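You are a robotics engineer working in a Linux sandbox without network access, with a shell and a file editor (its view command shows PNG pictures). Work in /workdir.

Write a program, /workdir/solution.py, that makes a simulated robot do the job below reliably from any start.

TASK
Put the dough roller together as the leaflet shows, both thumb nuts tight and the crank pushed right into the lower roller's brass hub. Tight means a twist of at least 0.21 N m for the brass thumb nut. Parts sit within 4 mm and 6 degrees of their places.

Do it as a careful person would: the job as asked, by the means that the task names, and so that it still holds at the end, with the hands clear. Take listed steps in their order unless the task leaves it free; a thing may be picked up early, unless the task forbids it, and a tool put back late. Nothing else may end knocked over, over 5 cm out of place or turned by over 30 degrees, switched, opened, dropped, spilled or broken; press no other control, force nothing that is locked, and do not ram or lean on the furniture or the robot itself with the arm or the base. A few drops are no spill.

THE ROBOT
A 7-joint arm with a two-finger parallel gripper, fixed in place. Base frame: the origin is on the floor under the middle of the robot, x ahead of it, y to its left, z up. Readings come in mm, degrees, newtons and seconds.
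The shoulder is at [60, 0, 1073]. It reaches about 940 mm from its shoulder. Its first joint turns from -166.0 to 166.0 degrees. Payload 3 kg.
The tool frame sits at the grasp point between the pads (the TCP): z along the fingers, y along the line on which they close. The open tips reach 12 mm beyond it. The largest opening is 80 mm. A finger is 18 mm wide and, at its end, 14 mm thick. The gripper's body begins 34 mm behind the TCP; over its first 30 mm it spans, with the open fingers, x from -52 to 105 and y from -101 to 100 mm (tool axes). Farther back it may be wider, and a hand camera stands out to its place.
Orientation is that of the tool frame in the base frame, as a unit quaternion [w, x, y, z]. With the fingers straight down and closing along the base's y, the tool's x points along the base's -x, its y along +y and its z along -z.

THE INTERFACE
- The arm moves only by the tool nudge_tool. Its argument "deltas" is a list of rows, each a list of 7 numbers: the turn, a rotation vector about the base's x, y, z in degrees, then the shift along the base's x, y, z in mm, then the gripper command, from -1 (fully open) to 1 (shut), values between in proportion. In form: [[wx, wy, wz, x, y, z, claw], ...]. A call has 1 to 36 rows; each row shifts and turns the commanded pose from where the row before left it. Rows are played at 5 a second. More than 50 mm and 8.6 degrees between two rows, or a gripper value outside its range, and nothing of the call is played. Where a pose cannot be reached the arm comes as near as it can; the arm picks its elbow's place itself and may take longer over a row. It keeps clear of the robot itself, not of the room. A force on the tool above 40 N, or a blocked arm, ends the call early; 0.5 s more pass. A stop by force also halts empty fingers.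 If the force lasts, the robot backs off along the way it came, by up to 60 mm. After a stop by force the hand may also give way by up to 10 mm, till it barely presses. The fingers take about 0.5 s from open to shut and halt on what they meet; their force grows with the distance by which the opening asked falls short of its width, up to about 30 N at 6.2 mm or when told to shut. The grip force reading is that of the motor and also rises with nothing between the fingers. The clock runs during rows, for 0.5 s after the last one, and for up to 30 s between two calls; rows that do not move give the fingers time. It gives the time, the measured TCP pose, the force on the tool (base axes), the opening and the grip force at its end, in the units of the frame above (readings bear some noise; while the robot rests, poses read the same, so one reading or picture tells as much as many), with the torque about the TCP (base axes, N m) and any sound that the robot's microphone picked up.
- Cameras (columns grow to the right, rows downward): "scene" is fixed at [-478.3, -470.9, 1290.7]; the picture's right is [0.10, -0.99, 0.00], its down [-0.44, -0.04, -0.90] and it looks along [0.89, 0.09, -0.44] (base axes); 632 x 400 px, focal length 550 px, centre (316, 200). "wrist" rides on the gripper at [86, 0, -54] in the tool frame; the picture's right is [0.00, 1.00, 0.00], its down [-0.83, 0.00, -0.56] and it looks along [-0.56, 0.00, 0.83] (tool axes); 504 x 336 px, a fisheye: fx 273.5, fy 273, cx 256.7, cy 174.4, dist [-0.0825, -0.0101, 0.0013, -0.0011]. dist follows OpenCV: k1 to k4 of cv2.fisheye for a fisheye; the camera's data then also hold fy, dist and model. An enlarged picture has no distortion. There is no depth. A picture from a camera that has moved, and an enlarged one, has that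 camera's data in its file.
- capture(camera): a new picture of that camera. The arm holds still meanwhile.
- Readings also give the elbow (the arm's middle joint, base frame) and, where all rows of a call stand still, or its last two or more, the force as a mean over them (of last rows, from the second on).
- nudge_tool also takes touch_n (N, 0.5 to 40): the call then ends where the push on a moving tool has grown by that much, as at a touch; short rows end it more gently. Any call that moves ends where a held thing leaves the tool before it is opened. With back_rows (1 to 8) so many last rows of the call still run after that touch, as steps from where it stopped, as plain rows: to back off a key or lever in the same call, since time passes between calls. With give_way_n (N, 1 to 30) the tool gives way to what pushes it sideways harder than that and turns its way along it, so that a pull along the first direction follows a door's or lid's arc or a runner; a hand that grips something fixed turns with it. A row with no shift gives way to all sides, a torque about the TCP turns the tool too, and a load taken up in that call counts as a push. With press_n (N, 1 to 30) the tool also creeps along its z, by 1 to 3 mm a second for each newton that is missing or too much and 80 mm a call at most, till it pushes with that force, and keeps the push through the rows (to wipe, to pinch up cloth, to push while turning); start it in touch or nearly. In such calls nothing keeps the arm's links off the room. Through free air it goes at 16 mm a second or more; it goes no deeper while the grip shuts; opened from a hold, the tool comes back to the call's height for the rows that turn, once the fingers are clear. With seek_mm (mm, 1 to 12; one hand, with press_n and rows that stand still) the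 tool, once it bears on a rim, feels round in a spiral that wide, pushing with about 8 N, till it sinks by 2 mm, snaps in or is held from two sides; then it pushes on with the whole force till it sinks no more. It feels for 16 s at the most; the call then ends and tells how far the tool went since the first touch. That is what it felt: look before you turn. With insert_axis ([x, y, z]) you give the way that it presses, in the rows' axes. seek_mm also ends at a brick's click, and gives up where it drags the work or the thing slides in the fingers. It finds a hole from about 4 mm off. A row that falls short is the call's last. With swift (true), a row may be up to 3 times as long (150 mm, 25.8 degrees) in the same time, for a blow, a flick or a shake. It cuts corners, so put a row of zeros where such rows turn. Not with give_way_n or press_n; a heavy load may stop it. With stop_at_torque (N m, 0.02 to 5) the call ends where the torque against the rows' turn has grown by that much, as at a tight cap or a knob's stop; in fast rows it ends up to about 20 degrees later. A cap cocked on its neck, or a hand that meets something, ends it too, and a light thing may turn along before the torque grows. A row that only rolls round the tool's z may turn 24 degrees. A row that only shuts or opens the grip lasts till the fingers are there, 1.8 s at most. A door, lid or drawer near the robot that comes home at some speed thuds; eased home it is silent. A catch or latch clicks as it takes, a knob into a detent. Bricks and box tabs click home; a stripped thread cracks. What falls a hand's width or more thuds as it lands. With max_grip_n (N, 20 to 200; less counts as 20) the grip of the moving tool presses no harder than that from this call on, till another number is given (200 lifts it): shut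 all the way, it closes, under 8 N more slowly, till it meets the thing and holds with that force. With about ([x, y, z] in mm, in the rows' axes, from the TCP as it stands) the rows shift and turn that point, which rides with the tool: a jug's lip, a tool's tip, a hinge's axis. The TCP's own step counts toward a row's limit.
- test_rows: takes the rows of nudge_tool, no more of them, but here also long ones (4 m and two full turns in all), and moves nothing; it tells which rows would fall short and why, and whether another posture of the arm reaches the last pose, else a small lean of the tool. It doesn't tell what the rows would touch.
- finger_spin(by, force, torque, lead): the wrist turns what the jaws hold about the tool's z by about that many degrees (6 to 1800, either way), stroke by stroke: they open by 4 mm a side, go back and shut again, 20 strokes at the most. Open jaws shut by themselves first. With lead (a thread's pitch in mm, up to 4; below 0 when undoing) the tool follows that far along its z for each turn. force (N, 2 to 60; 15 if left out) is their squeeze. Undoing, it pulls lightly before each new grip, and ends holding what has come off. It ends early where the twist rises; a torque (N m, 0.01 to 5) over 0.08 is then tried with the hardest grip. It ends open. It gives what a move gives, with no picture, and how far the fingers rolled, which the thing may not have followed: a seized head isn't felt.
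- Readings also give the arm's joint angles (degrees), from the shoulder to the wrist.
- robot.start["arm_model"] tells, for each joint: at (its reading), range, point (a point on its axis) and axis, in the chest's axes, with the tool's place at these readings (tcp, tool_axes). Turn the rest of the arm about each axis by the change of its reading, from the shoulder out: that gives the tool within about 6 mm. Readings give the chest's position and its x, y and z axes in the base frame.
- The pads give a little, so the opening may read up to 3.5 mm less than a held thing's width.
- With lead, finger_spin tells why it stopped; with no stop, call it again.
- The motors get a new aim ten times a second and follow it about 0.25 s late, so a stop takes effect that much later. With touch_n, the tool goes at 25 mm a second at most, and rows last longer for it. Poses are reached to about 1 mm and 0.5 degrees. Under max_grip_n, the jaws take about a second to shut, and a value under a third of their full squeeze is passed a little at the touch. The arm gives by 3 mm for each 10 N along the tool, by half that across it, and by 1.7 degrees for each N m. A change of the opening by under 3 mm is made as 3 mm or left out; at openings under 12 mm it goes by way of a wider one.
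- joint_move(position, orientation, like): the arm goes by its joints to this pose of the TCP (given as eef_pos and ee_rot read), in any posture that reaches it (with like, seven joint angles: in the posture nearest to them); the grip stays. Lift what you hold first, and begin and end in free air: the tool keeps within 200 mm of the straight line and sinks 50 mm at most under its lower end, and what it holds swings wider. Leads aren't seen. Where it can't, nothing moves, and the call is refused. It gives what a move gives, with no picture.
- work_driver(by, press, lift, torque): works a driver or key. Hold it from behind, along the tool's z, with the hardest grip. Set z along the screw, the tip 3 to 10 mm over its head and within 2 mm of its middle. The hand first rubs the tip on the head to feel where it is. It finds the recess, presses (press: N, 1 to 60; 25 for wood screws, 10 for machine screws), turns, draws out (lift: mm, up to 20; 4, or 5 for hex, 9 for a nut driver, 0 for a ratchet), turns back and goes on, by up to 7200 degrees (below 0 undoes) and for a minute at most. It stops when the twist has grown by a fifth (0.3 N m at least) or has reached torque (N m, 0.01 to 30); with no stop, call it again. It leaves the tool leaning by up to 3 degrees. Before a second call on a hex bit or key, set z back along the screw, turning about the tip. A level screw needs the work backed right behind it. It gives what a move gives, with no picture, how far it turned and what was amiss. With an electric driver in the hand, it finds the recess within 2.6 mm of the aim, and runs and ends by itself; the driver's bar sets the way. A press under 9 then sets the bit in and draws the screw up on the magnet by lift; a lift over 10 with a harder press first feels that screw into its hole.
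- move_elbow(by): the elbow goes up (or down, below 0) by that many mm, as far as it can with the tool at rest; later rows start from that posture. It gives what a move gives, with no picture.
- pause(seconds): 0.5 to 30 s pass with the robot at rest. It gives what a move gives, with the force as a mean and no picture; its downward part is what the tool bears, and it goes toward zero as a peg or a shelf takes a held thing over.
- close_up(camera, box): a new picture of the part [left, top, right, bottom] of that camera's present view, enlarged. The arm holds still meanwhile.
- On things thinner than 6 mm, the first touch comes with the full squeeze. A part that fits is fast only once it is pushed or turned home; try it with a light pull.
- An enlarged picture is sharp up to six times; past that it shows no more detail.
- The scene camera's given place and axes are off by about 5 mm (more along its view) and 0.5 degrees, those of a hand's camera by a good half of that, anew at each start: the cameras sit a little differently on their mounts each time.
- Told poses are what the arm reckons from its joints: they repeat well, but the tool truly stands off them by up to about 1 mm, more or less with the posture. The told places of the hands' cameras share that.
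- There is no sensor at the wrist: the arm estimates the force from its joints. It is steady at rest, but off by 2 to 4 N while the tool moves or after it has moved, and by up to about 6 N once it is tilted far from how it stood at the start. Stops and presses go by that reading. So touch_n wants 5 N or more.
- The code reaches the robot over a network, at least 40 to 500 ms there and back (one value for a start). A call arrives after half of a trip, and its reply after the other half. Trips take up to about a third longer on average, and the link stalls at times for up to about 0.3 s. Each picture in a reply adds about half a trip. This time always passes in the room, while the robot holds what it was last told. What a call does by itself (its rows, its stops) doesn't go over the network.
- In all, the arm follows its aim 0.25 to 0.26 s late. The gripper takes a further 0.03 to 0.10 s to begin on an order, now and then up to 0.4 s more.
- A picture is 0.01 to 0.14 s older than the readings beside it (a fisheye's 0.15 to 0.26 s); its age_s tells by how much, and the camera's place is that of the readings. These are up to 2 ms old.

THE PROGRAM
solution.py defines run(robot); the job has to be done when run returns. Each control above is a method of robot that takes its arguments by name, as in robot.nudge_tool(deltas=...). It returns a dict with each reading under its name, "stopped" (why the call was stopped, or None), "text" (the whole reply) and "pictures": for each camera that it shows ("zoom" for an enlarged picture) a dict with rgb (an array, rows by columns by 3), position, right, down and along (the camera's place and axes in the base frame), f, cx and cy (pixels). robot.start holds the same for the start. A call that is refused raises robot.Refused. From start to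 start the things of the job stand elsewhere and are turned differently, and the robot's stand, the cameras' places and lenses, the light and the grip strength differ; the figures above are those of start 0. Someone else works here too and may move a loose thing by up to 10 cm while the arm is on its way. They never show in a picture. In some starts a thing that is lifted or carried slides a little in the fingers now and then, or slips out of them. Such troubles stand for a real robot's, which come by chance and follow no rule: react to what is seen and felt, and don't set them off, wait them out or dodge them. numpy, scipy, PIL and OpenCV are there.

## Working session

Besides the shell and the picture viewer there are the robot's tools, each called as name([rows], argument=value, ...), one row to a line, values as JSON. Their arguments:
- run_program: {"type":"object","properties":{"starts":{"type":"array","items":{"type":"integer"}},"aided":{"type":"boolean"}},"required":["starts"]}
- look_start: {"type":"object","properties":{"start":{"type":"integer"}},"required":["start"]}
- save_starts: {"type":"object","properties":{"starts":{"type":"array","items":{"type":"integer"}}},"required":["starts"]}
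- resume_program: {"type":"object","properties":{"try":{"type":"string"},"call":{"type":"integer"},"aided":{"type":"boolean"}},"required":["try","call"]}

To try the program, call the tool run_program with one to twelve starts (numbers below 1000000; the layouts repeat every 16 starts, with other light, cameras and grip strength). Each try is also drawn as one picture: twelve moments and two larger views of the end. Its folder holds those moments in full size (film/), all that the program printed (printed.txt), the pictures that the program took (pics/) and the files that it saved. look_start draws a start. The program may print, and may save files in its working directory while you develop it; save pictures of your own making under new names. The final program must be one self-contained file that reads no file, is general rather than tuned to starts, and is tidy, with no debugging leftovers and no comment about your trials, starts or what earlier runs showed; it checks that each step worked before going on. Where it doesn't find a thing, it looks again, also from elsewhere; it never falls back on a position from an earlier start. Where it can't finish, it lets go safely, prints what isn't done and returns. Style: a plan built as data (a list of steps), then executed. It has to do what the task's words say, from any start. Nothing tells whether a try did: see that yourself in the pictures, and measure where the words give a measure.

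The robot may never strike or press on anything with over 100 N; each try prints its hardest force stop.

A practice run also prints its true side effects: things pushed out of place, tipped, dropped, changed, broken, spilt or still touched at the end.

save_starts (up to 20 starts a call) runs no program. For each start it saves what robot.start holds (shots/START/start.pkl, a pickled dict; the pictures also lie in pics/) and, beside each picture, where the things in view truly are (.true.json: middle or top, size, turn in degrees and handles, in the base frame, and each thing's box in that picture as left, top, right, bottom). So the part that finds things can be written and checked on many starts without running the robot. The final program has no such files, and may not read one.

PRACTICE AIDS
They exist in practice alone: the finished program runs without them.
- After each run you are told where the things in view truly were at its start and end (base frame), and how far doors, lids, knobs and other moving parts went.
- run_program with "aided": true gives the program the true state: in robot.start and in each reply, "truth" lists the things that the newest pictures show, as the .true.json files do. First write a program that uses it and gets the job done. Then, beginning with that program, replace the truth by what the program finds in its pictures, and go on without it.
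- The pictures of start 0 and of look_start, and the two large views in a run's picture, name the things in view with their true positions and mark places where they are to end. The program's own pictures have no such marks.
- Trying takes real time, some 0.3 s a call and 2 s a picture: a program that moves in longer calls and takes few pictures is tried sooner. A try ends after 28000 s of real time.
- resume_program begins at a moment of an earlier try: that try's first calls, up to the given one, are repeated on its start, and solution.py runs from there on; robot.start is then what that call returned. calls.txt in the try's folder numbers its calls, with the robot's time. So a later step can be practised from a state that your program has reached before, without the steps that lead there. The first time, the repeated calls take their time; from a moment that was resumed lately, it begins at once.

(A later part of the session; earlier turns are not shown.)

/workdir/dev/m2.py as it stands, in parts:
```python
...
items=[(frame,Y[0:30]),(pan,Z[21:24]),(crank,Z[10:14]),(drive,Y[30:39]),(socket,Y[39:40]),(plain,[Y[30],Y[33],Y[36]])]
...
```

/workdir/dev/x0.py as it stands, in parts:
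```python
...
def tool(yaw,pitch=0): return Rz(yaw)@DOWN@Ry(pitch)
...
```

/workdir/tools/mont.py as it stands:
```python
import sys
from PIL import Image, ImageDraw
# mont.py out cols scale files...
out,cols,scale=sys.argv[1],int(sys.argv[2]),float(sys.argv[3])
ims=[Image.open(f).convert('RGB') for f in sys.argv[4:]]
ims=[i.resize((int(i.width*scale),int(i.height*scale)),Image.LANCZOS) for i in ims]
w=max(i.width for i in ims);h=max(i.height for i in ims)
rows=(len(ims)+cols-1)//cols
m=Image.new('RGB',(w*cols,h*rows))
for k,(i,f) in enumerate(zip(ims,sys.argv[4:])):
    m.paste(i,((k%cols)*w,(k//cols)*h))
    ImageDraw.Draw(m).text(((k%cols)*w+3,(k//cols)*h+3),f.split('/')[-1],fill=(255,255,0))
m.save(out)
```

```bash
cd /workdir; cat solution.py; cat runs/008_start1/truth.json | head -c 5000; ls runs/008_start1 runs/008_start1/pics
```

```text
import numpy as np, time, pickle, os
from scipy.spatial.transform import Rotation as Rot
def Rq(q): return Rot.from_quat([q[1],q[2],q[3],q[0]]).as_matrix()
def Rz(d): return Rot.from_euler('z',d,degrees=True).as_matrix()
def Ry(d): return Rot.from_euler('y',d,degrees=True).as_matrix()
def Rx(d): return Rot.from_euler('x',d,degrees=True).as_matrix()
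DOWN=np.diag([-1.,1,-1])
def tool(yaw,pitch=0): return Rz(yaw)@DOWN@Ry(pitch)
CAMP=np.array([86.,0,-54])
class A:
    def __init__(s,robot):
        s.r=robot; s.last=robot.start; s.claw=-1
    @property
    def p(s): return np.array(s.last['eef_pos'],float)
    @property
    def R(s): return Rq(s.last['ee_rot'])
    def go(s,p,R=None,step=40,**kw):
        R=s.R if R is None else R
        d=np.array(p)-s.p; w=Rot.from_matrix(R@s.R.T).as_rotvec(degrees=True)
        n=int(max(1,np.ceil(np.linalg.norm(d)/step),np.ceil(np.linalg.norm(w)/8)))
        rows=[[*(w/n),*(d/n),s.claw]]*n
        while rows:
            t=time.time()
            s.last=s.r.nudge_tool(deltas=[[float(v) for v in r] for r in rows[:36]],**kw); rows=rows[36:]
        print('go',np.round(p,1),'->',s.p,'rot err',np.round(Rot.from_matrix(R@s.R.T).as_rotvec(degrees=True),2),'F',s.last['ft_force'],s.last['stopped'],s.last['joint angles'],list(s.last.get('pictures',{})),round(time.time()-t,2))
        return s.last
    def grip(s,c,n=1,**kw):
        s.claw=c
        s.last=s.r.nudge_tool(deltas=[[0,0,0,0,0,0,c]]*n,**kw)
        print('grip',c,s.last['finger_gap'],s.last['grip_force'],s.last['ft_force'],s.last['stopped'])
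    def fish(s,P):
        R=s.R; c=s.p+R@CAMP
        v=R.T@(np.array(P)-c)
        x=v[1]; y=v@[-.8257,0,-.5641]; z=v@[-.5641,0,.8257]
        th=np.arctan2(np.hypot(x,y),z); k=[-0.0825,-0.0101,0.0013,-0.0011]
        td=th*(1+k[0]*th**2+k[1]*th**4+k[2]*th**6+k[3]*th**8)
        r=max(np.hypot(x,y),1e-9)
        return 256.7+273.5*td*x/r,174.4+273*td*y/r,np.linalg.norm(v)
    def zoom(s,P,size):
        u,v,d=s.fish(P); h=273*size/d/2
        t=time.time()
        r=s.r.close_up(camera='wrist',box=[int(u-1.5*h),int(v-h),int(u+1.5*h),int(v+h)])
        print('zoom',r['text'],round(time.time()-t,2))
        return r
    def szoom(s,P,size):
        c=s.r.start['pictures']['scene']; v=np.array(P)-c['position']; z=v@c['along']
        u,w=c['cx']+c['f']*(v@c['right'])/z,c['cy']+c['f']*(v@c['down'])/z; h=c['f']*size/z/2
        return s.r.close_up(camera='scene',box=[int(max(0,u-1.58*h)),int(max(0,w-h)),int(min(632,u+1.58*h)),int(min(400,w+h))])
    def view(s,P,yaw,pitch,dist):
        R=tool(yaw,pitch); c=np.array(P)-dist*(R@[-.5641,0,.8257])
        return s.go(c-R@CAMP,R)
def things(robot,name): return [t for t in robot.start['truth'] if name in t['name']]
import json
def run(robot):
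    import sys; sys.stdout=open("log.txt","w")
    a=A(robot)
    T={}
    def keep(r):
        for t in r['truth']: T[t['name']+str(t['centre'])]=t
    keep(robot.start)
    fr=things(robot,'frame')[0]; F=np.array(fr['centre']); az=np.degrees(np.arctan2(F[1],F[0]-60))
    a0=np.degrees(np.arctan2(a.p[1],a.p[0]-60))
    offs=[-48,-24,0,24,48]
    if a0>az: offs=offs[::-1]
    if a.p[2]<1060: a.go([a.p[0],a.p[1],1060])
    for o in offs:
        p=np.array([60,0,1060])+Rz(az+o)@[500,0,0]
        a.go(p,tool(az+o,18)); keep(robot.capture(camera='wrist'))
    for o in (55,0,-55):
        a.view(F,az+o,0 if o else 15,340)
        keep(a.zoom(F,210))
    json.dump(list(T.values()),open('truth.json','w'))
[{"name": "dough roller frame", "centre": [403.0, 382.0, 831.0], "size": [224.0, 150.0, 182.0], "yaw": -31.0, "tilt": 0, "foot_top_z": [740.0, 922.0]}, {"name": "steel flour pan", "centre": [628.0, 249.0, 750.0], "size": [148.0, 110.0, 20.0], "yaw": -11.0, "tilt": 0, "foot_top_z": [740.0, 760.0]}, {"name": "cream bearing block", "centre": [252.0, 303.0, 763.0], "size": [25.0, 32.0, 47.0], "yaw": 172.0, "tilt": 0, "foot_top_z": [740.0, 787.0]}, {"name": "cream bearing block", "centre": [154.0, 306.0, 763.0], "size": [25.0, 32.0, 47.0], "yaw": 19.0, "tilt": 0, "foot_top_z": [740.0, 787.0]}, {"name": "cream bearing block", "centre": [293.0, 260.0, 763.0], "size": [25.0, 32.0, 47.0], "yaw": 80.0, "tilt": 0, "foot_top_z": [740.0, 787.0]}, {"name": "cream bearing block", "centre": [58.0, 414.0, 763.0], "size": [25.0, 32.0, 47.0], "yaw": 143.0, "tilt": 0, "foot_top_z": [740.0, 787.0]}, {"name": "black pressure pad", "centre": [191.0, 405.0, 748.0], "size": [25.0, 32.0, 16.0], "yaw": 71.0, "tilt": 0, "foot_top_z": [740.0, 756.0]}, {"name": "black pressure pad", "centre": [108.0, 462.0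, 748.0], "size": [25.0, 32.0, 16.0], "yaw": 67.0, "tilt": 0, "foot_top_z": [740.0, 756.0]}, {"name": "drive roller", "centre": [227.0, 581.0, 768.0], "size": [227.0, 45.0, 45.0], "yaw": -57.0, "tilt": 11, "foot_top_z": [741.0, 794.0]}, {"name": "plain roller", "centre": [282.0, 633.0, 768.0], "size": [202.0, 45.0, 45.0], "yaw": -57.0, "tilt": 11, "foot_top_z": [741.0, 794.0]}, {"name": "green bridge plate", "centre": [527.0, 152.0, 752.0], "size": [196.0, 72.0, 24.0], "yaw": -45.0, "tilt": 0, "foot_top_z": [740.0, 764.0]}, {"name": "crank with a red handle", "centre": [364.0, 167.0, 748.0], "size": [85.0, 70.0, 16.0], "yaw": -67.0, "tilt": 0, "foot_top_z": [740.0, 756.0]}, {"name": "brass thumb nut", "centre": [440.0, 14.0, 748.0], "size": [30.0, 29.0, 17.0], "yaw": -27.0, "tilt": 0, "foot_top_z": [740.0, 757.0]}, {"name": "brass thumb nut", "centre": [507.0, -19.0, 748.0], "size": [30.0, 29.0, 17.0], "yaw": 44.0, "tilt": 0, "foot_top_z": [740.0, 757.0]}, {"name": "wooden roller cradle", "centre": [250.0, 612.0, 755.0], "size": [186.0, 130.0, 31.0], "yaw": -57.0, "tilt": 0, "foot_top_z": [740.0, 771.0]}, {"name": "leaflet", "centre": [611.0, 585.0, 873.0], "size": [420.0, 193.0, 265.0], "yaw": -52.0, "tilt": 0, "foot_top_z": [740.0, 1005.0]}]runs/008_start1:
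calls.txt
film
film.png
pics
printed.txt
solution.py
truth.json

runs/008_start1/pics:
000_scene.json
000_scene.png
000_wrist.json
000_wrist.png
002_wrist.json
002_wrist.png
005_wrist.json
005_wrist.png
007_wrist.json
007_wrist.png
009_wrist.json
009_wrist.png
012_wrist.json
012_wrist.png
014_zoom.json
014_zoom.png
017_zoom.json
017_zoom.png
019_zoom.json
019_zoom.png
```

View /workdir/start0/pics/000_scene.png

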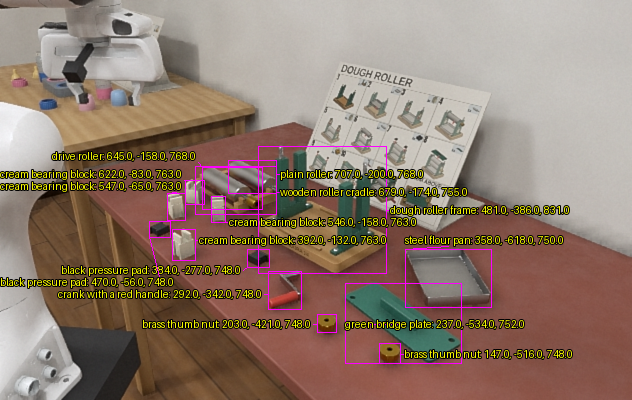

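```bash
cd /workdir; ls runs/007_start1/pics runs/006_start1/pics | grep png | tr '\n' ' '; python tools/mont.py /tmp/a.png 3 1 $(ls runs/007_start1/pics/*zoom.png | head -12); python tools/mont.py /tmp/b.png 3 0.8 $(ls runs/006_start1/pics/07[6-9]*zoom.png runs/006_start1/pics/08*zoom.png)
```

```text
000_scene.png 000_wrist.png 002_zoom.png 003_zoom.png 004_zoom.png 005_zoom.png 006_zoom.png 009_zoom.png 010_zoom.png 011_zoom.png 012_zoom.png 013_zoom.png 015_zoom.png 017_zoom.png 018_zoom.png 019_zoom.png 020_zoom.png 022_zoom.png 023_zoom.png 024_zoom.png 025_zoom.png 027_zoom.png 029_zoom.png 030_zoom.png 032_zoom.png 033_zoom.png 034_zoom.png 036_zoom.png 037_zoom.png 038_zoom.png 040_zoom.png 041_zoom.png 045_zoom.png 046_zoom.png 047_zoom.png 052_zoom.png 053_zoom.png 054_zoom.png 059_zoom.png 060_zoom.png 061_zoom.png 066_zoom.png 067_zoom.png 072_zoom.png 073_zoom.png 076_zoom.png 077_zoom.png 080_zoom.png 081_zoom.png 083_zoom.png 084_zoom.png 000_scene.png 000_wrist.png 061_zoom.png 062_zoom.png 063_zoom.png 064_zoom.png 065_zoom.png 066_zoom.png 067_zoom.png 068_zoom.png 069_zoom.png 070_zoom.png 071_zoom.png 072_zoom.png 
```

View /tmp/a.png

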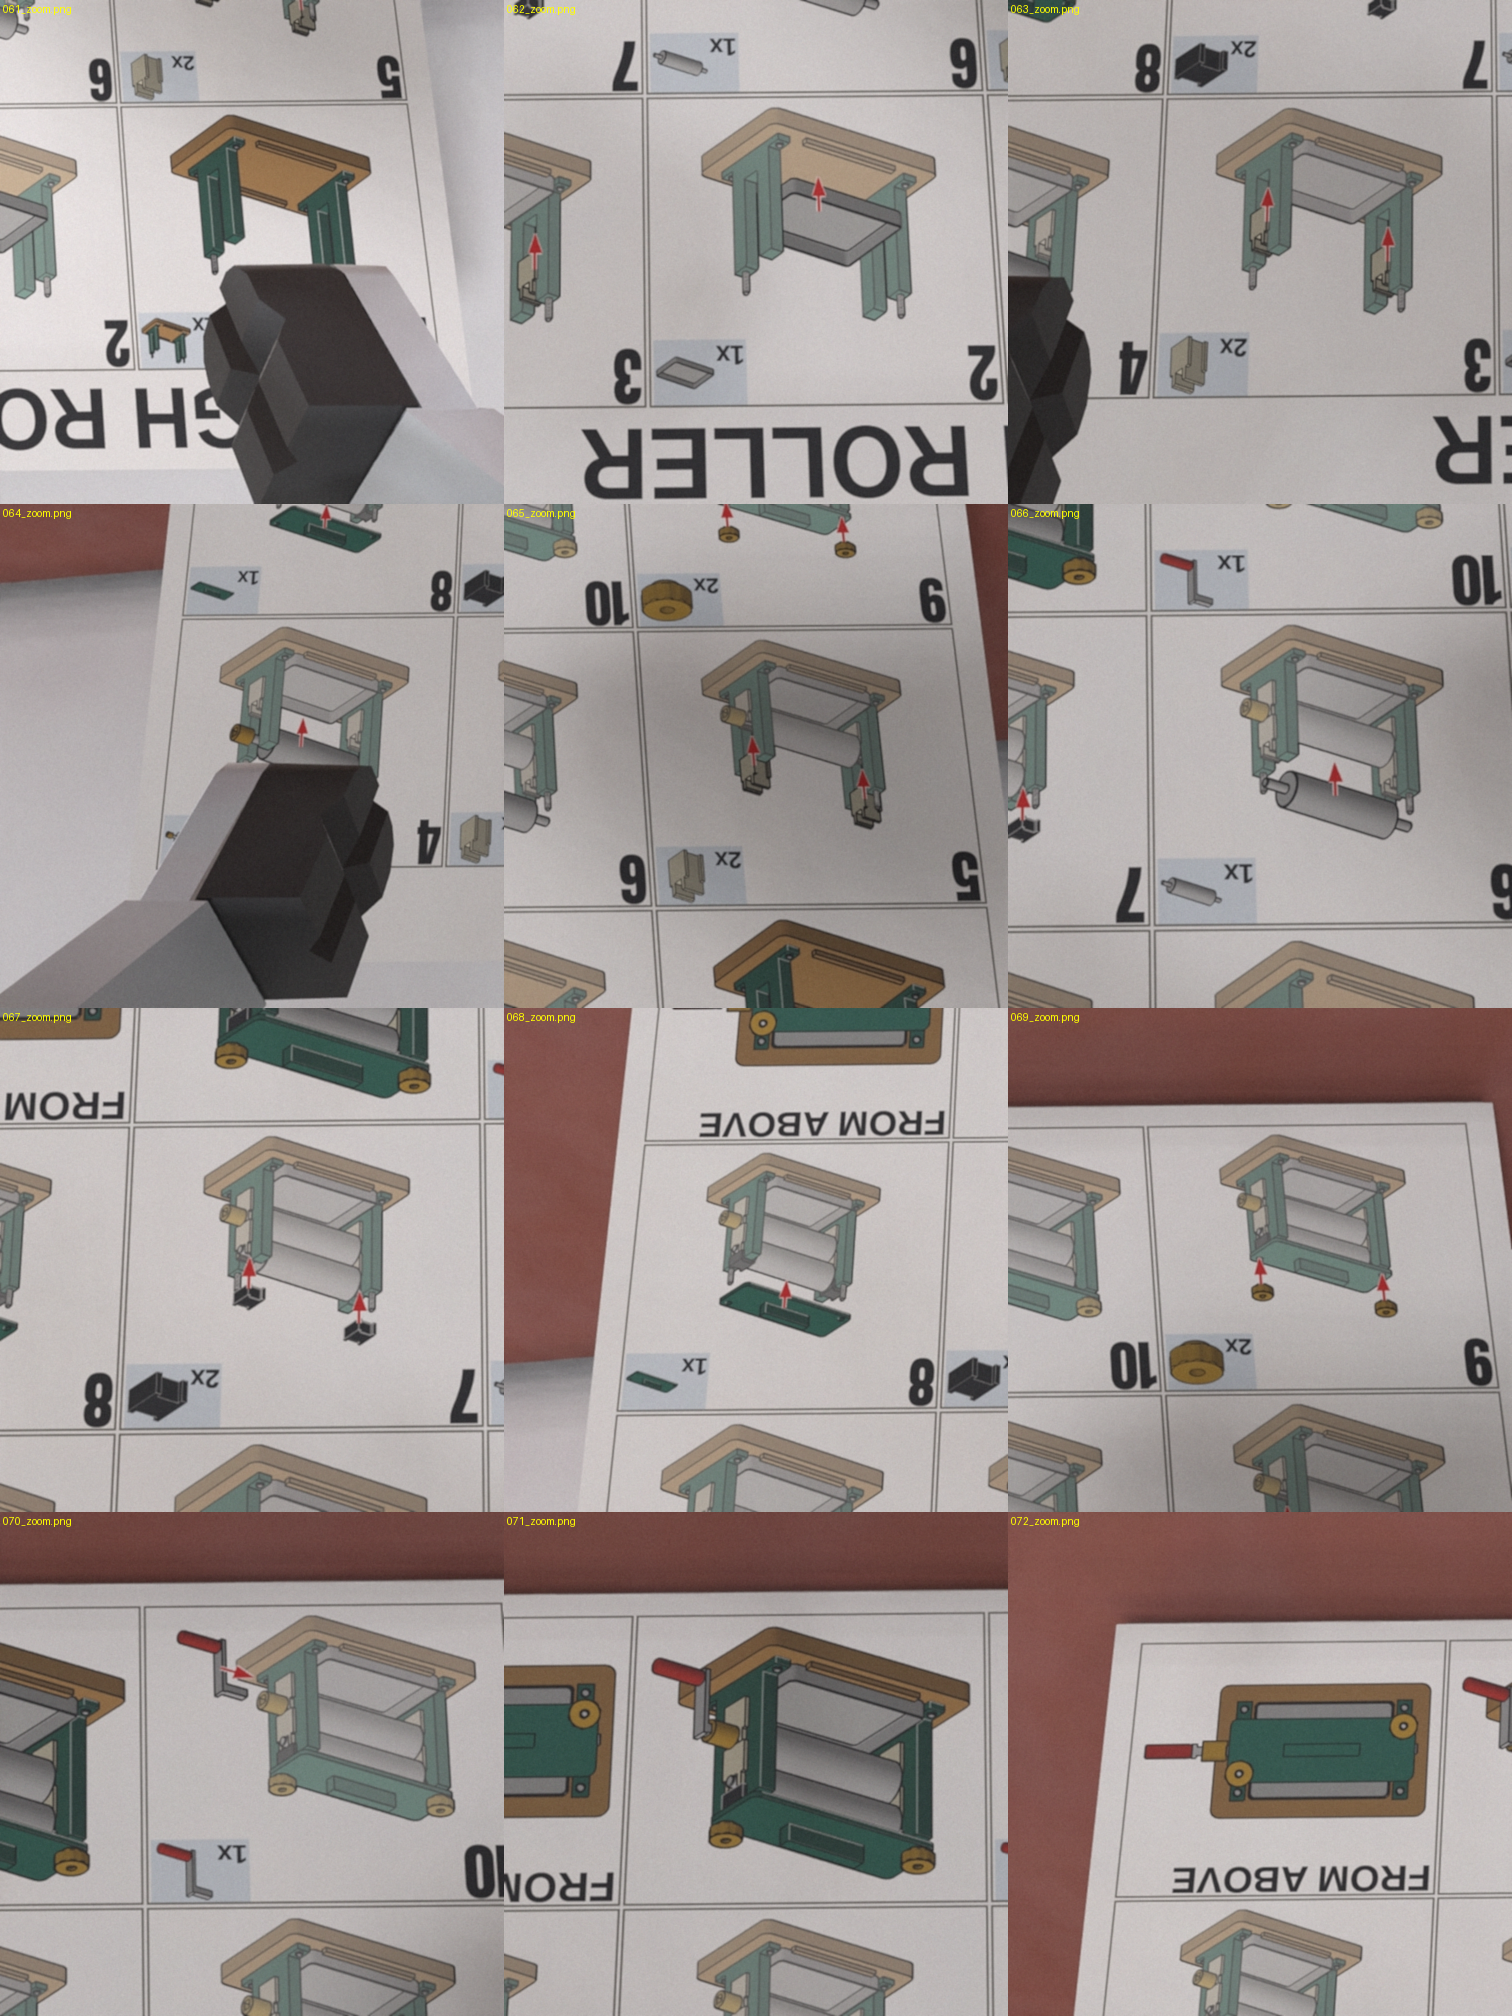

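View /tmp/b.png

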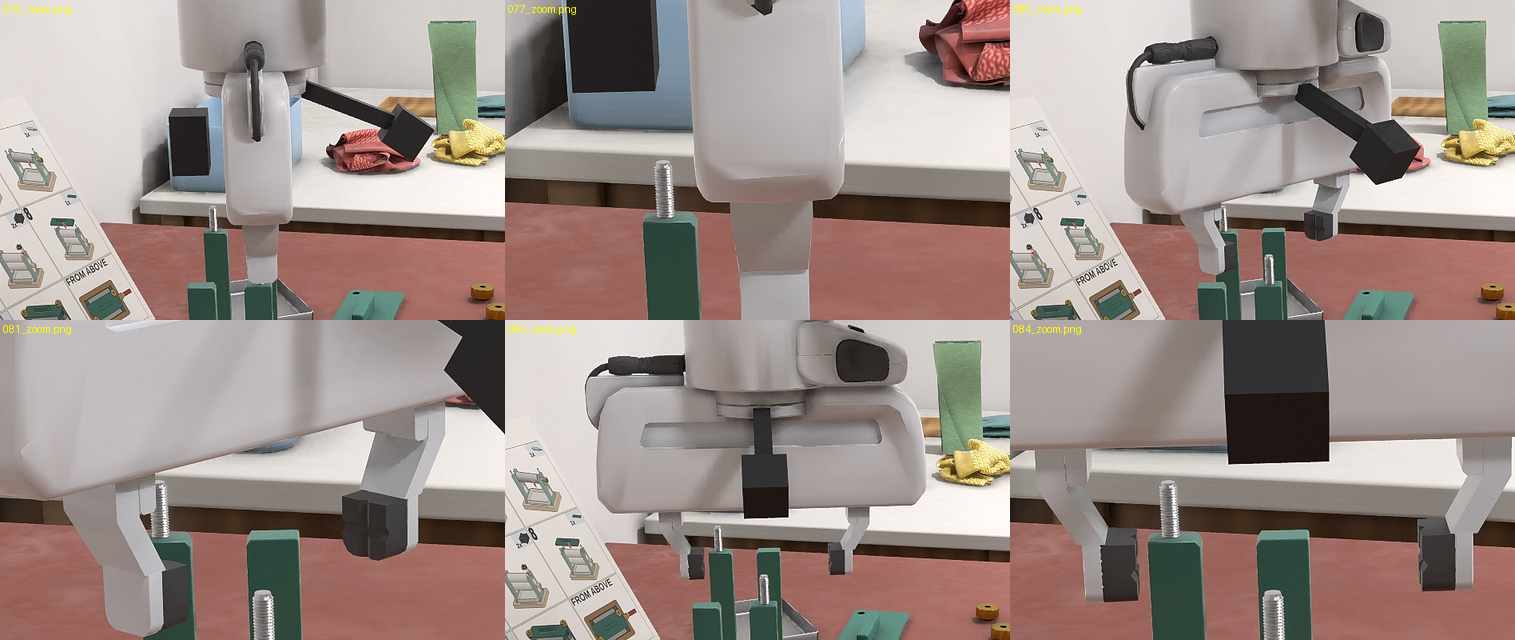

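```bash
cd /workdir; tail -22 runs/006_start1/calls.txt | cut -c1-400; tail -12 runs/006_start1/printed.txt | cut -c1-300; cat runs/006_start1/pics/076_zoom.json
```

```text
52 44.7 s close_up
53 45.0 s close_up
54 46.3 s nudge_tool
55 48.3 s nudge_tool
56 50.0 s nudge_tool
57 50.2 s close_up
58 50.6 s close_up
59 52.3 s nudge_tool
60 53.9 s nudge_tool
61 55.4 s nudge_tool
62 55.6 s close_up
63 56.0 s close_up
64 57.5 s nudge_tool
65 59.5 s nudge_tool
66 59.8 s close_up
67 60.1 s close_up
68 62.2 s nudge_tool
69 62.5 s close_up
70 62.9 s close_up
71 64.9 s nudge_tool
72 65.2 s close_up
73 65.6 s close_up
zoom 6.81 times; it has an f, cx and cy of its own 1.78
zoom 2.02 times; it has an f, cx and cy of its own 1.39
go [ 296.5  474.3 1000. ] -> [ 296.3  474.3 1000.3] rot err [0. 0. 0.] F [0.5, -1.7, 0.3] None [121.2, 3.3, -58.0, 127.4, 3.5, 50.8, -61.8] [] 1.29
go [ 304.8  396.  1000. ] -> [304.8 396.9 999.7] rot err [-0.4  -0.12 -0.12] F [-0.2, 1.2, 1.1] None [111.2, -23.9, -57.9, 149.7, -9.2, 30.2, -42.5] [] 1.22
go [304.8 396.  892.4] -> [304.7 395.6 892.7] rot err [ 0.17 -0.02  0.13] F [0.4, 0.9, 1.5] None [153.5, -14.3, -100.0, 152.6, 6.1, 12.3, -57.0] [] 1.12
zoom 6.87 times; it has an f, cx and cy of its own 1.56
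zoom 2.85 times; it has an f, cx and cy of its own 1.44
go [ 304.7  395.6 1000. ] -> [ 304.4  395.  1000.2] rot err [0.07 0.09 0.01] F [-0.7, 0.5, 0.7] None [110.5, -23.9, -57.2, 149.7, -9.9, 30.8, -41.6] [] 1.26
[  67.398  455.356 1103.762]
go [ 130.  500. 1000.] -> [129.  501.  999.3] rot err [0.14 0.22 0.14] F [1.0, -1.0, 1.6] None [110.7, -2.3, -28.4, 132.2, -1.6, 49.9, 21.9] [] 1.32
go [ 130.  500. 1000.] -> [ 131.   499.4 1000.5] rot err [-0.45 -0.07  0.2 ] F [-0.2, 0.8, 2.1] None [107.0, -2.8, -25.0, 132.8, -1.5, 49.3, 66.4] [] 1.44
go [ 130.  500. 1000.] -> [129.9 499.8 999.7] rot err [ 0.    0.   -0.35] F [0.1, -0.1, 1.7] None [103.6, -2.4, -21.5, 132.5, -1.2, 49.7, 110.9] [] 1.44
{"position": [-432.0, 803.4, 1183.7], "right": [-0.5717, -0.8204, 0.0], "down": [-0.2766, 0.1928, -0.9414], "along": [0.7724, -0.5383, -0.3372], "f": 1281.5, "cx": 461.8, "cy": 376.1, "age_s": 0.026}
```

```bash
cd /workdir; tail -22 runs/006_start1/solution.py; cat > dev/g1.py <<'E'
import numpy as np, cv2, json, sys
sys.path.insert(0,'dev')
from x0 import *
from PIL import Image
c=json.load(open('runs/006_start1/pics/076_zoom.json'))
P=np.array([130,500,1000.]); d=P-c['position']; az=np.degrees(np.arctan2(d[1],d[0])); print(az)
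E
python dev/g1.py
```

```text
    shot(f(0,0,90),59,0,300,T)
    shot(f(0,0,90),59,30,290,T)
    shot(f(0,0,90),14,0,300,T)
    shot(f(0,0,90),-31,0,330,T)
    shot(f(0,0,90),104,0,300,T)
    shot(f(0,0,90),59,-25,380,T)
    D=np.array([227,581,768.]); RD=Rz(-57)
    d=lambda x,y,z: D+RD@[x,y,z]
    T=[(d(0,38,0),200),(d(95,0,0),55),(d(-95,0,0),55)]
    shot(d(0,30,0),33,0,280,T)
    shot(d(0,30,0),33,30,280,T)
    shot(d(0,30,0),78,0,280,T)
    shot(d(100,0,0),123,0,200,[(d(110,0,0),35),(d(80,38,0),110)])
    shot(d(100,0,0),103,-20,250,[(d(110,0,0),35),(d(80,38,0),110)])
    up()
    # gripper from the scene camera
    c=robot.start['pictures']['scene']; P=c['position']+c['along']*600-c['down']*130
    print(P)
    P=np.array([130,500,1000.])
    az=np.degrees(np.arctan2(*(P-c['position'])[1::-1]))
    for y in (az+90,az+45,az):
        a.go(P,tool(y)); a.szoom(P+[0,0,50],200); a.szoom(P+[0,0,20],90)
-28.36273128225338
```

```bash
cd /workdir; cat > dev/g1.py <<'E'
import numpy as np, cv2, json, sys
sys.path.insert(0,'dev')
from x0 import *
from PIL import Image
P=np.array([130,500,1000.]); az=-28.36
def grid(n,yaw,pos,axis,off,out,S=2.5):
    c=json.load(open(f'runs/006_start1/pics/{n}_zoom.json')); im=cv2.imread(f'runs/006_start1/pics/{n}_zoom.png')
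    R=tool(yaw)
    def pr(X):
        v=np.array(pos)+X@R.T-c['position']; z=v@c['along']
        return np.c_[c['cx']+c['f']*(v@c['right'])/z,c['cy']+c['f']*(v@c['down'])/z]
    # rectify onto the plane
    a=np.arange(-130,130,.2); z=np.arange(-190,30,.2)
    A_,Z=np.meshgrid(a,z); X=np.zeros((A_.size,3)); X[:,axis]=A_.ravel(); X[:,2]=Z.ravel(); X[:,1-axis]=off
    uv=pr(X).reshape(*A_.shape,2).astype('f')
    r=cv2.remap(im,uv[...,0],uv[...,1],cv2.INTER_CUBIC)
    for k in range(-130,130,10):
        x=int((k+130)*5); cv2.line(r,(x,0),(x,1100),(255,255,0) if k%50 else (0,0,255),1); cv2.putText(r,str(k),(x+2,12),0,.4,(255,0,0))
    for k in range(-190,30,10):
        y=int((k+190)*5); cv2.line(r,(0,y),(1300,y),(255,255,0) if k%50 else (0,0,255),1); cv2.putText(r,str(k),(2,y-2),0,.4,(255,0,0))
    cv2.imwrite(out,r)
grid('076',az+90,[129,501,999.3],0,0,'/tmp/a.png')
grid('083',az,[129.9,499.8,999.7],1,0,'/tmp/b.png')
E
python dev/g1.py
```

```text
(no output)
```

View /tmp/a.png

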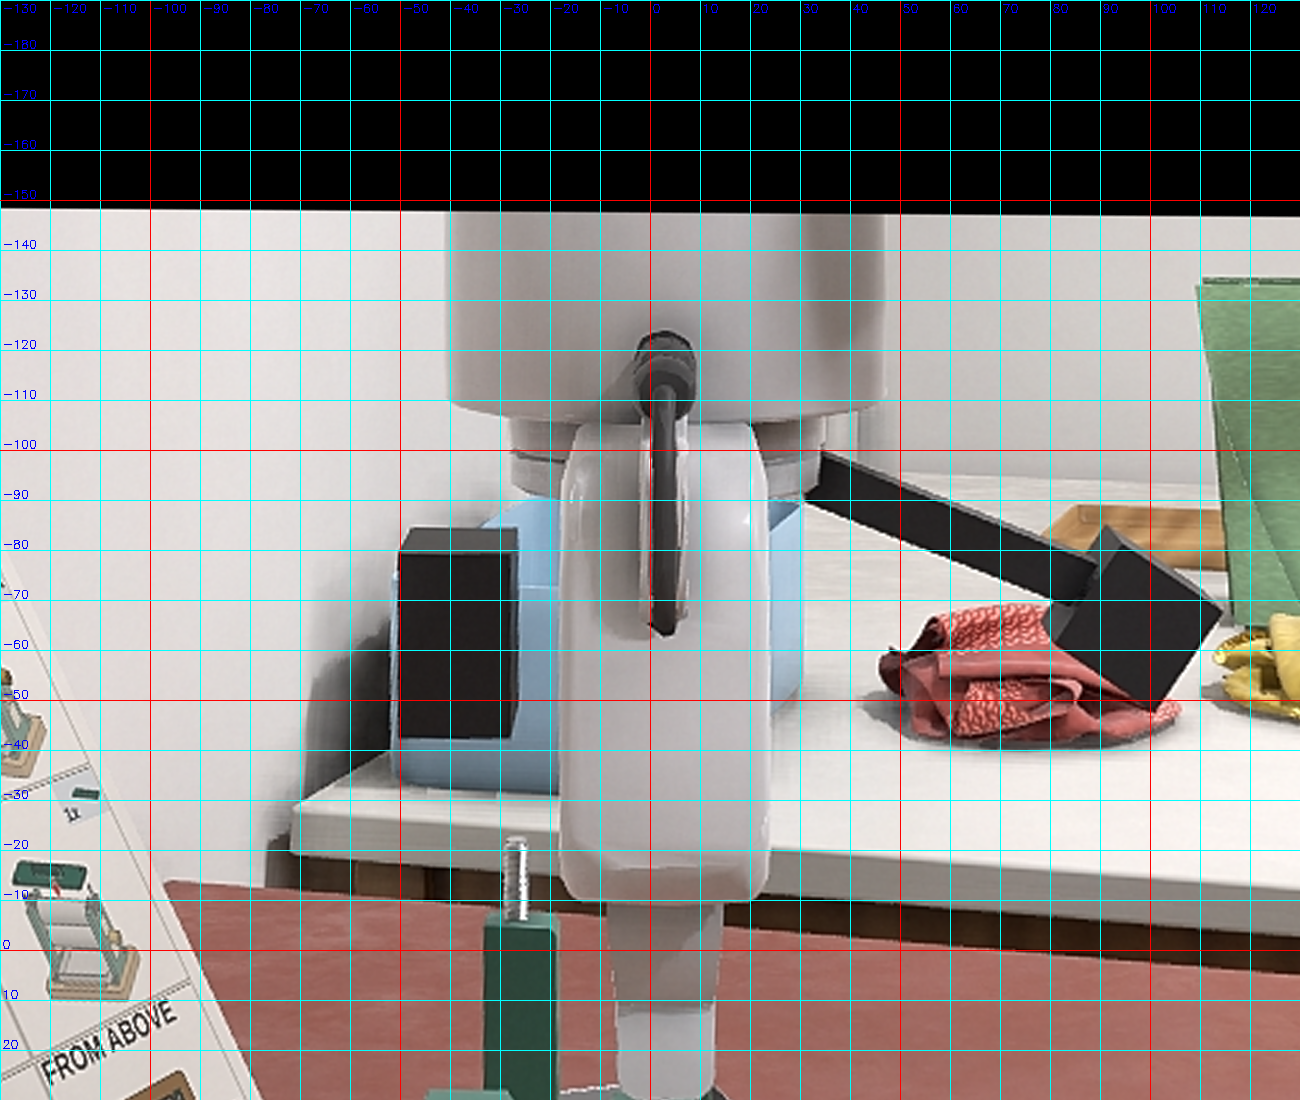

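View /tmp/b.png

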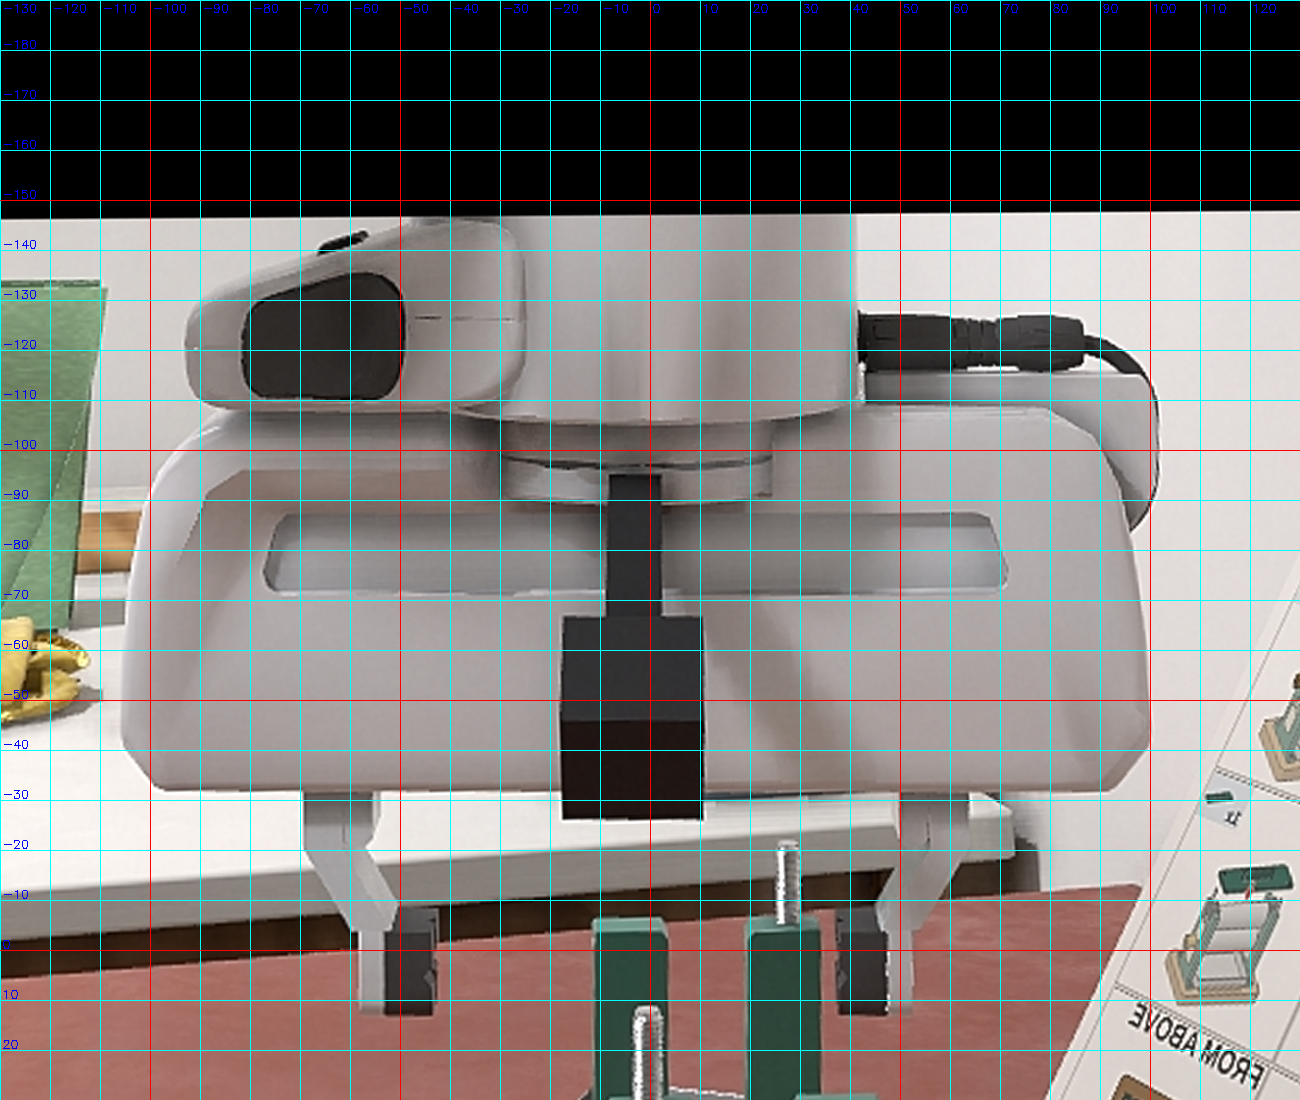

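```bash
cd /workdir; cat dev/m2.py | head -70; python -c "
import pickle;P=pickle.load(open('/tmp/P2.pkl','rb'));print({k:round(float(v),2) for k,v in P.items() if not k[0].isdigit() and len(k)<6})"; python tools/mont.py /tmp/a.png 4 0.75 runs/006_start1/pics/{003,009,017,022,045,046,052,066}_zoom.png $(ls runs/005_start1/pics/*zoom.png | awk 'NR%2==0' | tail -8)
```

```text
from meas import *
import pickle
exec(open('m1.py').read().split('items=')[0].split('\n',1)[1])
P.update(pickle.load(open('/tmp/P1.pkl','rb')))
P.update(ksy=-27.,khy=27.)
Y=[View(f) for f in sorted(glob.glob('../runs/006_start1/pics/*zoom.png'))]
for k,v in enumerate(Y):
    v.key=f'w{k//5 if k<30 else 6+(k-30)//3}_'
    for a in 'uvw': P[v.key+a]=0.
P.update(fx=403.,fy=382.,fa=-31.,fhx=112.,fhy=75.,fb=18.,fr=9.,fu0=77.,fu1=93.,fs=12.5,fo=35.,ft=156.,fk=46.,fcx=1.5,fcy=2.,fcz=3.,fsx=85.,fsy=26.,fsr=4.,fst=182.,frx=60.,fr0=57.,fr1=63.,frz=24.,ffy=54.,ffz=25.)
def frame(P):
    g=lambda k:P['f'+k]; pc=[(rrect(g('hx'),g('hy'),g('r'),(0,g('b'))),'s')]
    for s in (1,-1):
        X=(s*g('u0'),s*g('u1'))
        pc.append((boxp(X,(-g('o'),g('o')),(g('b'),g('k'))),'s'))
        pc.append((boxp(X,(-g('fy'),g('fy')),(g('b'),g('fz'))),'s'))
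        pc.append((boxp((-g('rx'),g('rx')),(s*g('r0'),s*g('r1')),(g('b'),g('rz'))),'s'))
        pc.append((cylp(2,(s*g('sx'),s*g('sy')),g('sr'),(g('t'),g('st')-.5),16),'s'))
        for t in (1,-1):
            pc.append((boxp(X,(t*g('s'),t*g('o')),(g('k'),g('t')-g('cz')))+boxp((s*(g('u0')+g('cx')),s*(g('u1')-g('cx'))),(t*(g('s')+g('cy')),t*g('o')),(g('t'),)),'s'))
    return place(pc,Rz(g('a')),[g('x'),g('y'),740])
P.update(tx=628.,ty=249.,ta=-11.,thx=74.,thy=55.,th=20.,tr=6.)
def pan(P):
    g=lambda k:P['t'+k]
    return place([(rrect(g('hx'),g('hy'),g('r'),(0,g('h'))),'top')],Rz(g('a')),[g('x'),g('y'),740])
P.update(rx=227-12.5*np.cos(np.radians(-57)),ry=581-12.5*np.sin(np.radians(-57)),ra=-57.,rz=28.,rr=22.5,rl=71.,rar=5.,ral=101.,rh0=101.,rh1=126.,rhr=11.,rsk=5.2,rro=11.,qx=282.,qy=633.,qa=-57.)
def drive(P):
    g=lambda k:P['r'+k]
    pc=[(cylp(0,(0,0),g('r'),(-g('l'),g('l'))),'s'),(cylp(0,(0,0),g('ar'),(-g('al'),g('al'))),'s'),(cylp(0,(0,0),g('hr'),(g('h0'),g('h1'))),'s')]
    return place(pc,Rz(g('a')),[g('x'),g('y'),740+g('z')])
def socket(P):
    g=lambda k:P['r'+k]
    return drive(P)+place([(np.array([(g('h1')+.1,a*g('sk'),b*g('sk')) for a,b in ((1,1),(-1,1),(-1,-1),(1,-1))])@Rx(g('ro')).T,'loop')],Rz(g('a')),[g('x'),g('y'),740+g('z')])
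def plain(P):
    g=lambda k:P['r'+k]
    pc=[(cylp(0,(0,0),g('r'),(-g('l'),g('l'))),'s'),(cylp(0,(0,0),g('ar'),(-g('al'),g('al'))),'s')]
    return place(pc,Rz(P['qa']),[P['qx'],P['qy'],740+g('z')])
items=[(frame,Y[0:30]),(pan,Z[21:24]),(crank,Z[10:14]),(drive,Y[30:39]),(socket,Y[39:40]),(plain,[Y[30],Y[33],Y[36]])]
pose='fx fy fa tx ty ta kx ky ka rx ry ra qx qy qa'.split()
prior={k:(0,0.15) for k in P if k[0] in 'vw'}
calv=fit(items,P,pose,rngs=(3,2))
calv=fit(items,P,[k for k in P if k[0] in 'ftkrq' and k not in('kz',)],rngs=(3,3,2.5,2,2,1.5,1))
P['ksy']+=0
calv=fit(items+[(block,Z[0:6]),(pad,Z[6:10]),(nut,Z[14:18]),(plate,Z[18:21])],P,[k for k in P if k not in('kz',)],rngs=(1,.7,.5,.5),prior=prior)
overlay([(frame,Y[0:20])],P,calv,'/tmp/m.png',cols=5,scale=0.78)
overlay(items[1:],P,calv,'/tmp/m2.png',cols=5,scale=0.78)
pickle.dump(P,open('/tmp/P2.pkl','wb'))
{'c0': -1.34, 'c1': 1.52, 'c2': 3.99, 'c3': -0.04, 'c4': -0.03, 'c5': 0.24, 'v0u': -0.01, 'v0v': -0.02, 'v0w': -0.0, 'v1u': 0.15, 'v1v': 0.21, 'v1w': -0.03, 'v2u': -0.01, 'v2v': -0.06, 'v2w': -0.0, 'v3u': 0.1, 'v3v': 0.18, 'v3w': 0.02, 'v4u': -0.24, 'v4v': -0.11, 'v4w': -0.01, 'v5u': 0.08, 'v5v': -0.1, 'v5w': 0.01, 'v6u': 0.07, 'v6v': 0.27, 'v6w': 0.01, 'v7u': 0.01, 'v7v': -0.18, 'v7w': -0.0, 'v8u': -0.04, 'v8v': -0.1, 'v8w': -0.0, 'v9u': 0.11, 'v9v': -0.15, 'v9w': 0.0, 'v10u': 0.07, 'v10v': 0.05, 'v10w': 0.01, 'v11u': 0.1, 'v11v': 0.0, 'v11w': 0.01, 'v12u': -0.11, 'v12v': 0.08, 'v12w': 0.0, 'v13u': -0.08, 'v13v': -0.01, 'v13w': -0.01, 'v14u': -0.13, 'v14v': 0.05, 'v14w': 0.0, 'v15u': -0.03, 'v15v': -0.06, 'v15w': -0.0, 'v16u': 0.08, 'v16v': -0.05, 'v16w': 0.0, 'v17u': 0.11, 'v17v': 0.01, 'v17w': 0.0, 'v18u': 0.08, 'v18v': -0.1, 'v18w': -0.0, 'v19u': -0.07, 'v19v': 0.03, 'v19w': -0.01, 'v20u': -0.06, 'v20v': 0.15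, 'v20w': 0.01, 'v21u': -0.1, 'v21v': -0.03, 'v21w': 0.01, 'v22u': -0.01, 'v22v': 0.03, 'v22w': 0.0, 'v23u': 0.09, 'v23v': -0.0, 'v23w': -0.01, 'bx': 58.61, 'by': 414.03, 'ba': 142.71, 'bhx': 12.58, 'bhy': 15.92, 'bfi': 8.57, 'bcy': 11.79, 'bfh': 32.23, 'bei': 6.46, 'beo': 11.99, 'bh': 46.39, 'bch': 1.45, 'px': 107.79, 'py': 462.2, 'pa': 66.82, 'phx': 12.42, 'phy': 15.72, 'pfi': 8.73, 'pcy': 11.68, 'ph': 15.49, 'nx': 440.56, 'ny': 13.54, 'nr': 14.28, 'nh': 16.77, 'ni': 4.31, 'lx': 526.95, 'ly': 151.33, 'la': -45.07, 'lhx': 97.57, 'lhy': 35.91, 'lt': 5.81, 'lgx': 38.45, 'lgy': 6.93, 'lh': 23.03, 'lox': 84.92, 'loy': 25.95, 'lor': 4.63, 'lr': 7.98, 'kx': 363.87, 'ky': 166.75, 'ka': -66.7, 'ks0': -41.95, 'ks1': -12.02, 'ka1': -7.74, 'kh1': 40.36, 'ksy': -27.05, 'ksw': 4.59, 'khy': 26.81, 'khr': 8.0, 'kay': 34.34, 'kaz': 6.68, 'kz': 8.0, 'w0_u': -0.02, 'w0_v': 0.11, 'w0_w': -0.12, 'w1_u': -0.19, 'w1_v': -0.08, 'w1_w': -0.04, 'w2_u': -0.25, 'w2_v': 0.01, 'w2_w': 0.11, 'w3_u': 0.06, 'w3_v': -0.22, 'w3_w': 0.05, 'w4_u': -0.22, 'w4_v': 0.05, 'w4_w': 0.06, 'w5_u': 0.38, 'w5_v': -0.01, 'w5_w': -0.06, 'w6_u': 0.01, 'w6_v': 0.01, 'w6_w': 0.01, 'w7_u': 0.02, 'w7_v': 0.05, 'w7_w': -0.01, 'w8_u': -0.05, 'w8_v': -0.0, 'w8_w': 0.0, 'w9_u': 0.1, 'w9_v': 0.0, 'w9_w': 0.0, 'w10_u': 0.0, 'w10_v': 0.0, 'w10_w': 0.0, 'w11_u': 0.0, 'w11_v': 0.0, 'w11_w': 0.0, 'w12_u': 0.0, 'w12_v': 0.0, 'w12_w': 0.0, 'fx': 403.22, 'fy': 381.62, 'fa': -30.57, 'fhx': 111.84, 'fhy': 74.79, 'fb': 22.24, 'fr': 9.82, 'fu0': 77.26, 'fu1': 92.65, 'fs': 12.59, 'fo': 35.66, 'ft': 156.33, 'fk': 50.33, 'fcx': -0.12, 'fcy': 1.8, 'fcz': 2.58, 'fsx': 84.93, 'fsy': 25.96, 'fsr': 4.02, 'fst': 181.59, 'frx': 59.53, 'fr0': 56.7, 'fr1': 64.41, 'frz': 27.69, 'ffy': 55.4, 'ffz': 23.12, 'tx': 627.62, 'ty': 249.05, 'ta': -11.11, 'thx':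 73.73, 'thy': 54.81, 'th': 20.36, 'tr': 5.9, 'rx': 220.38, 'ry': 590.86, 'ra': -56.56, 'rz': 27.72, 'rr': 22.45, 'rl': 70.33, 'rar': 5.95, 'ral': 100.06, 'rh0': 99.53, 'rh1': 125.19, 'rhr': 11.31, 'rsk': 5.05, 'rro': 6.14, 'qx': 281.62, 'qy': 631.26, 'qa': -56.5}
```

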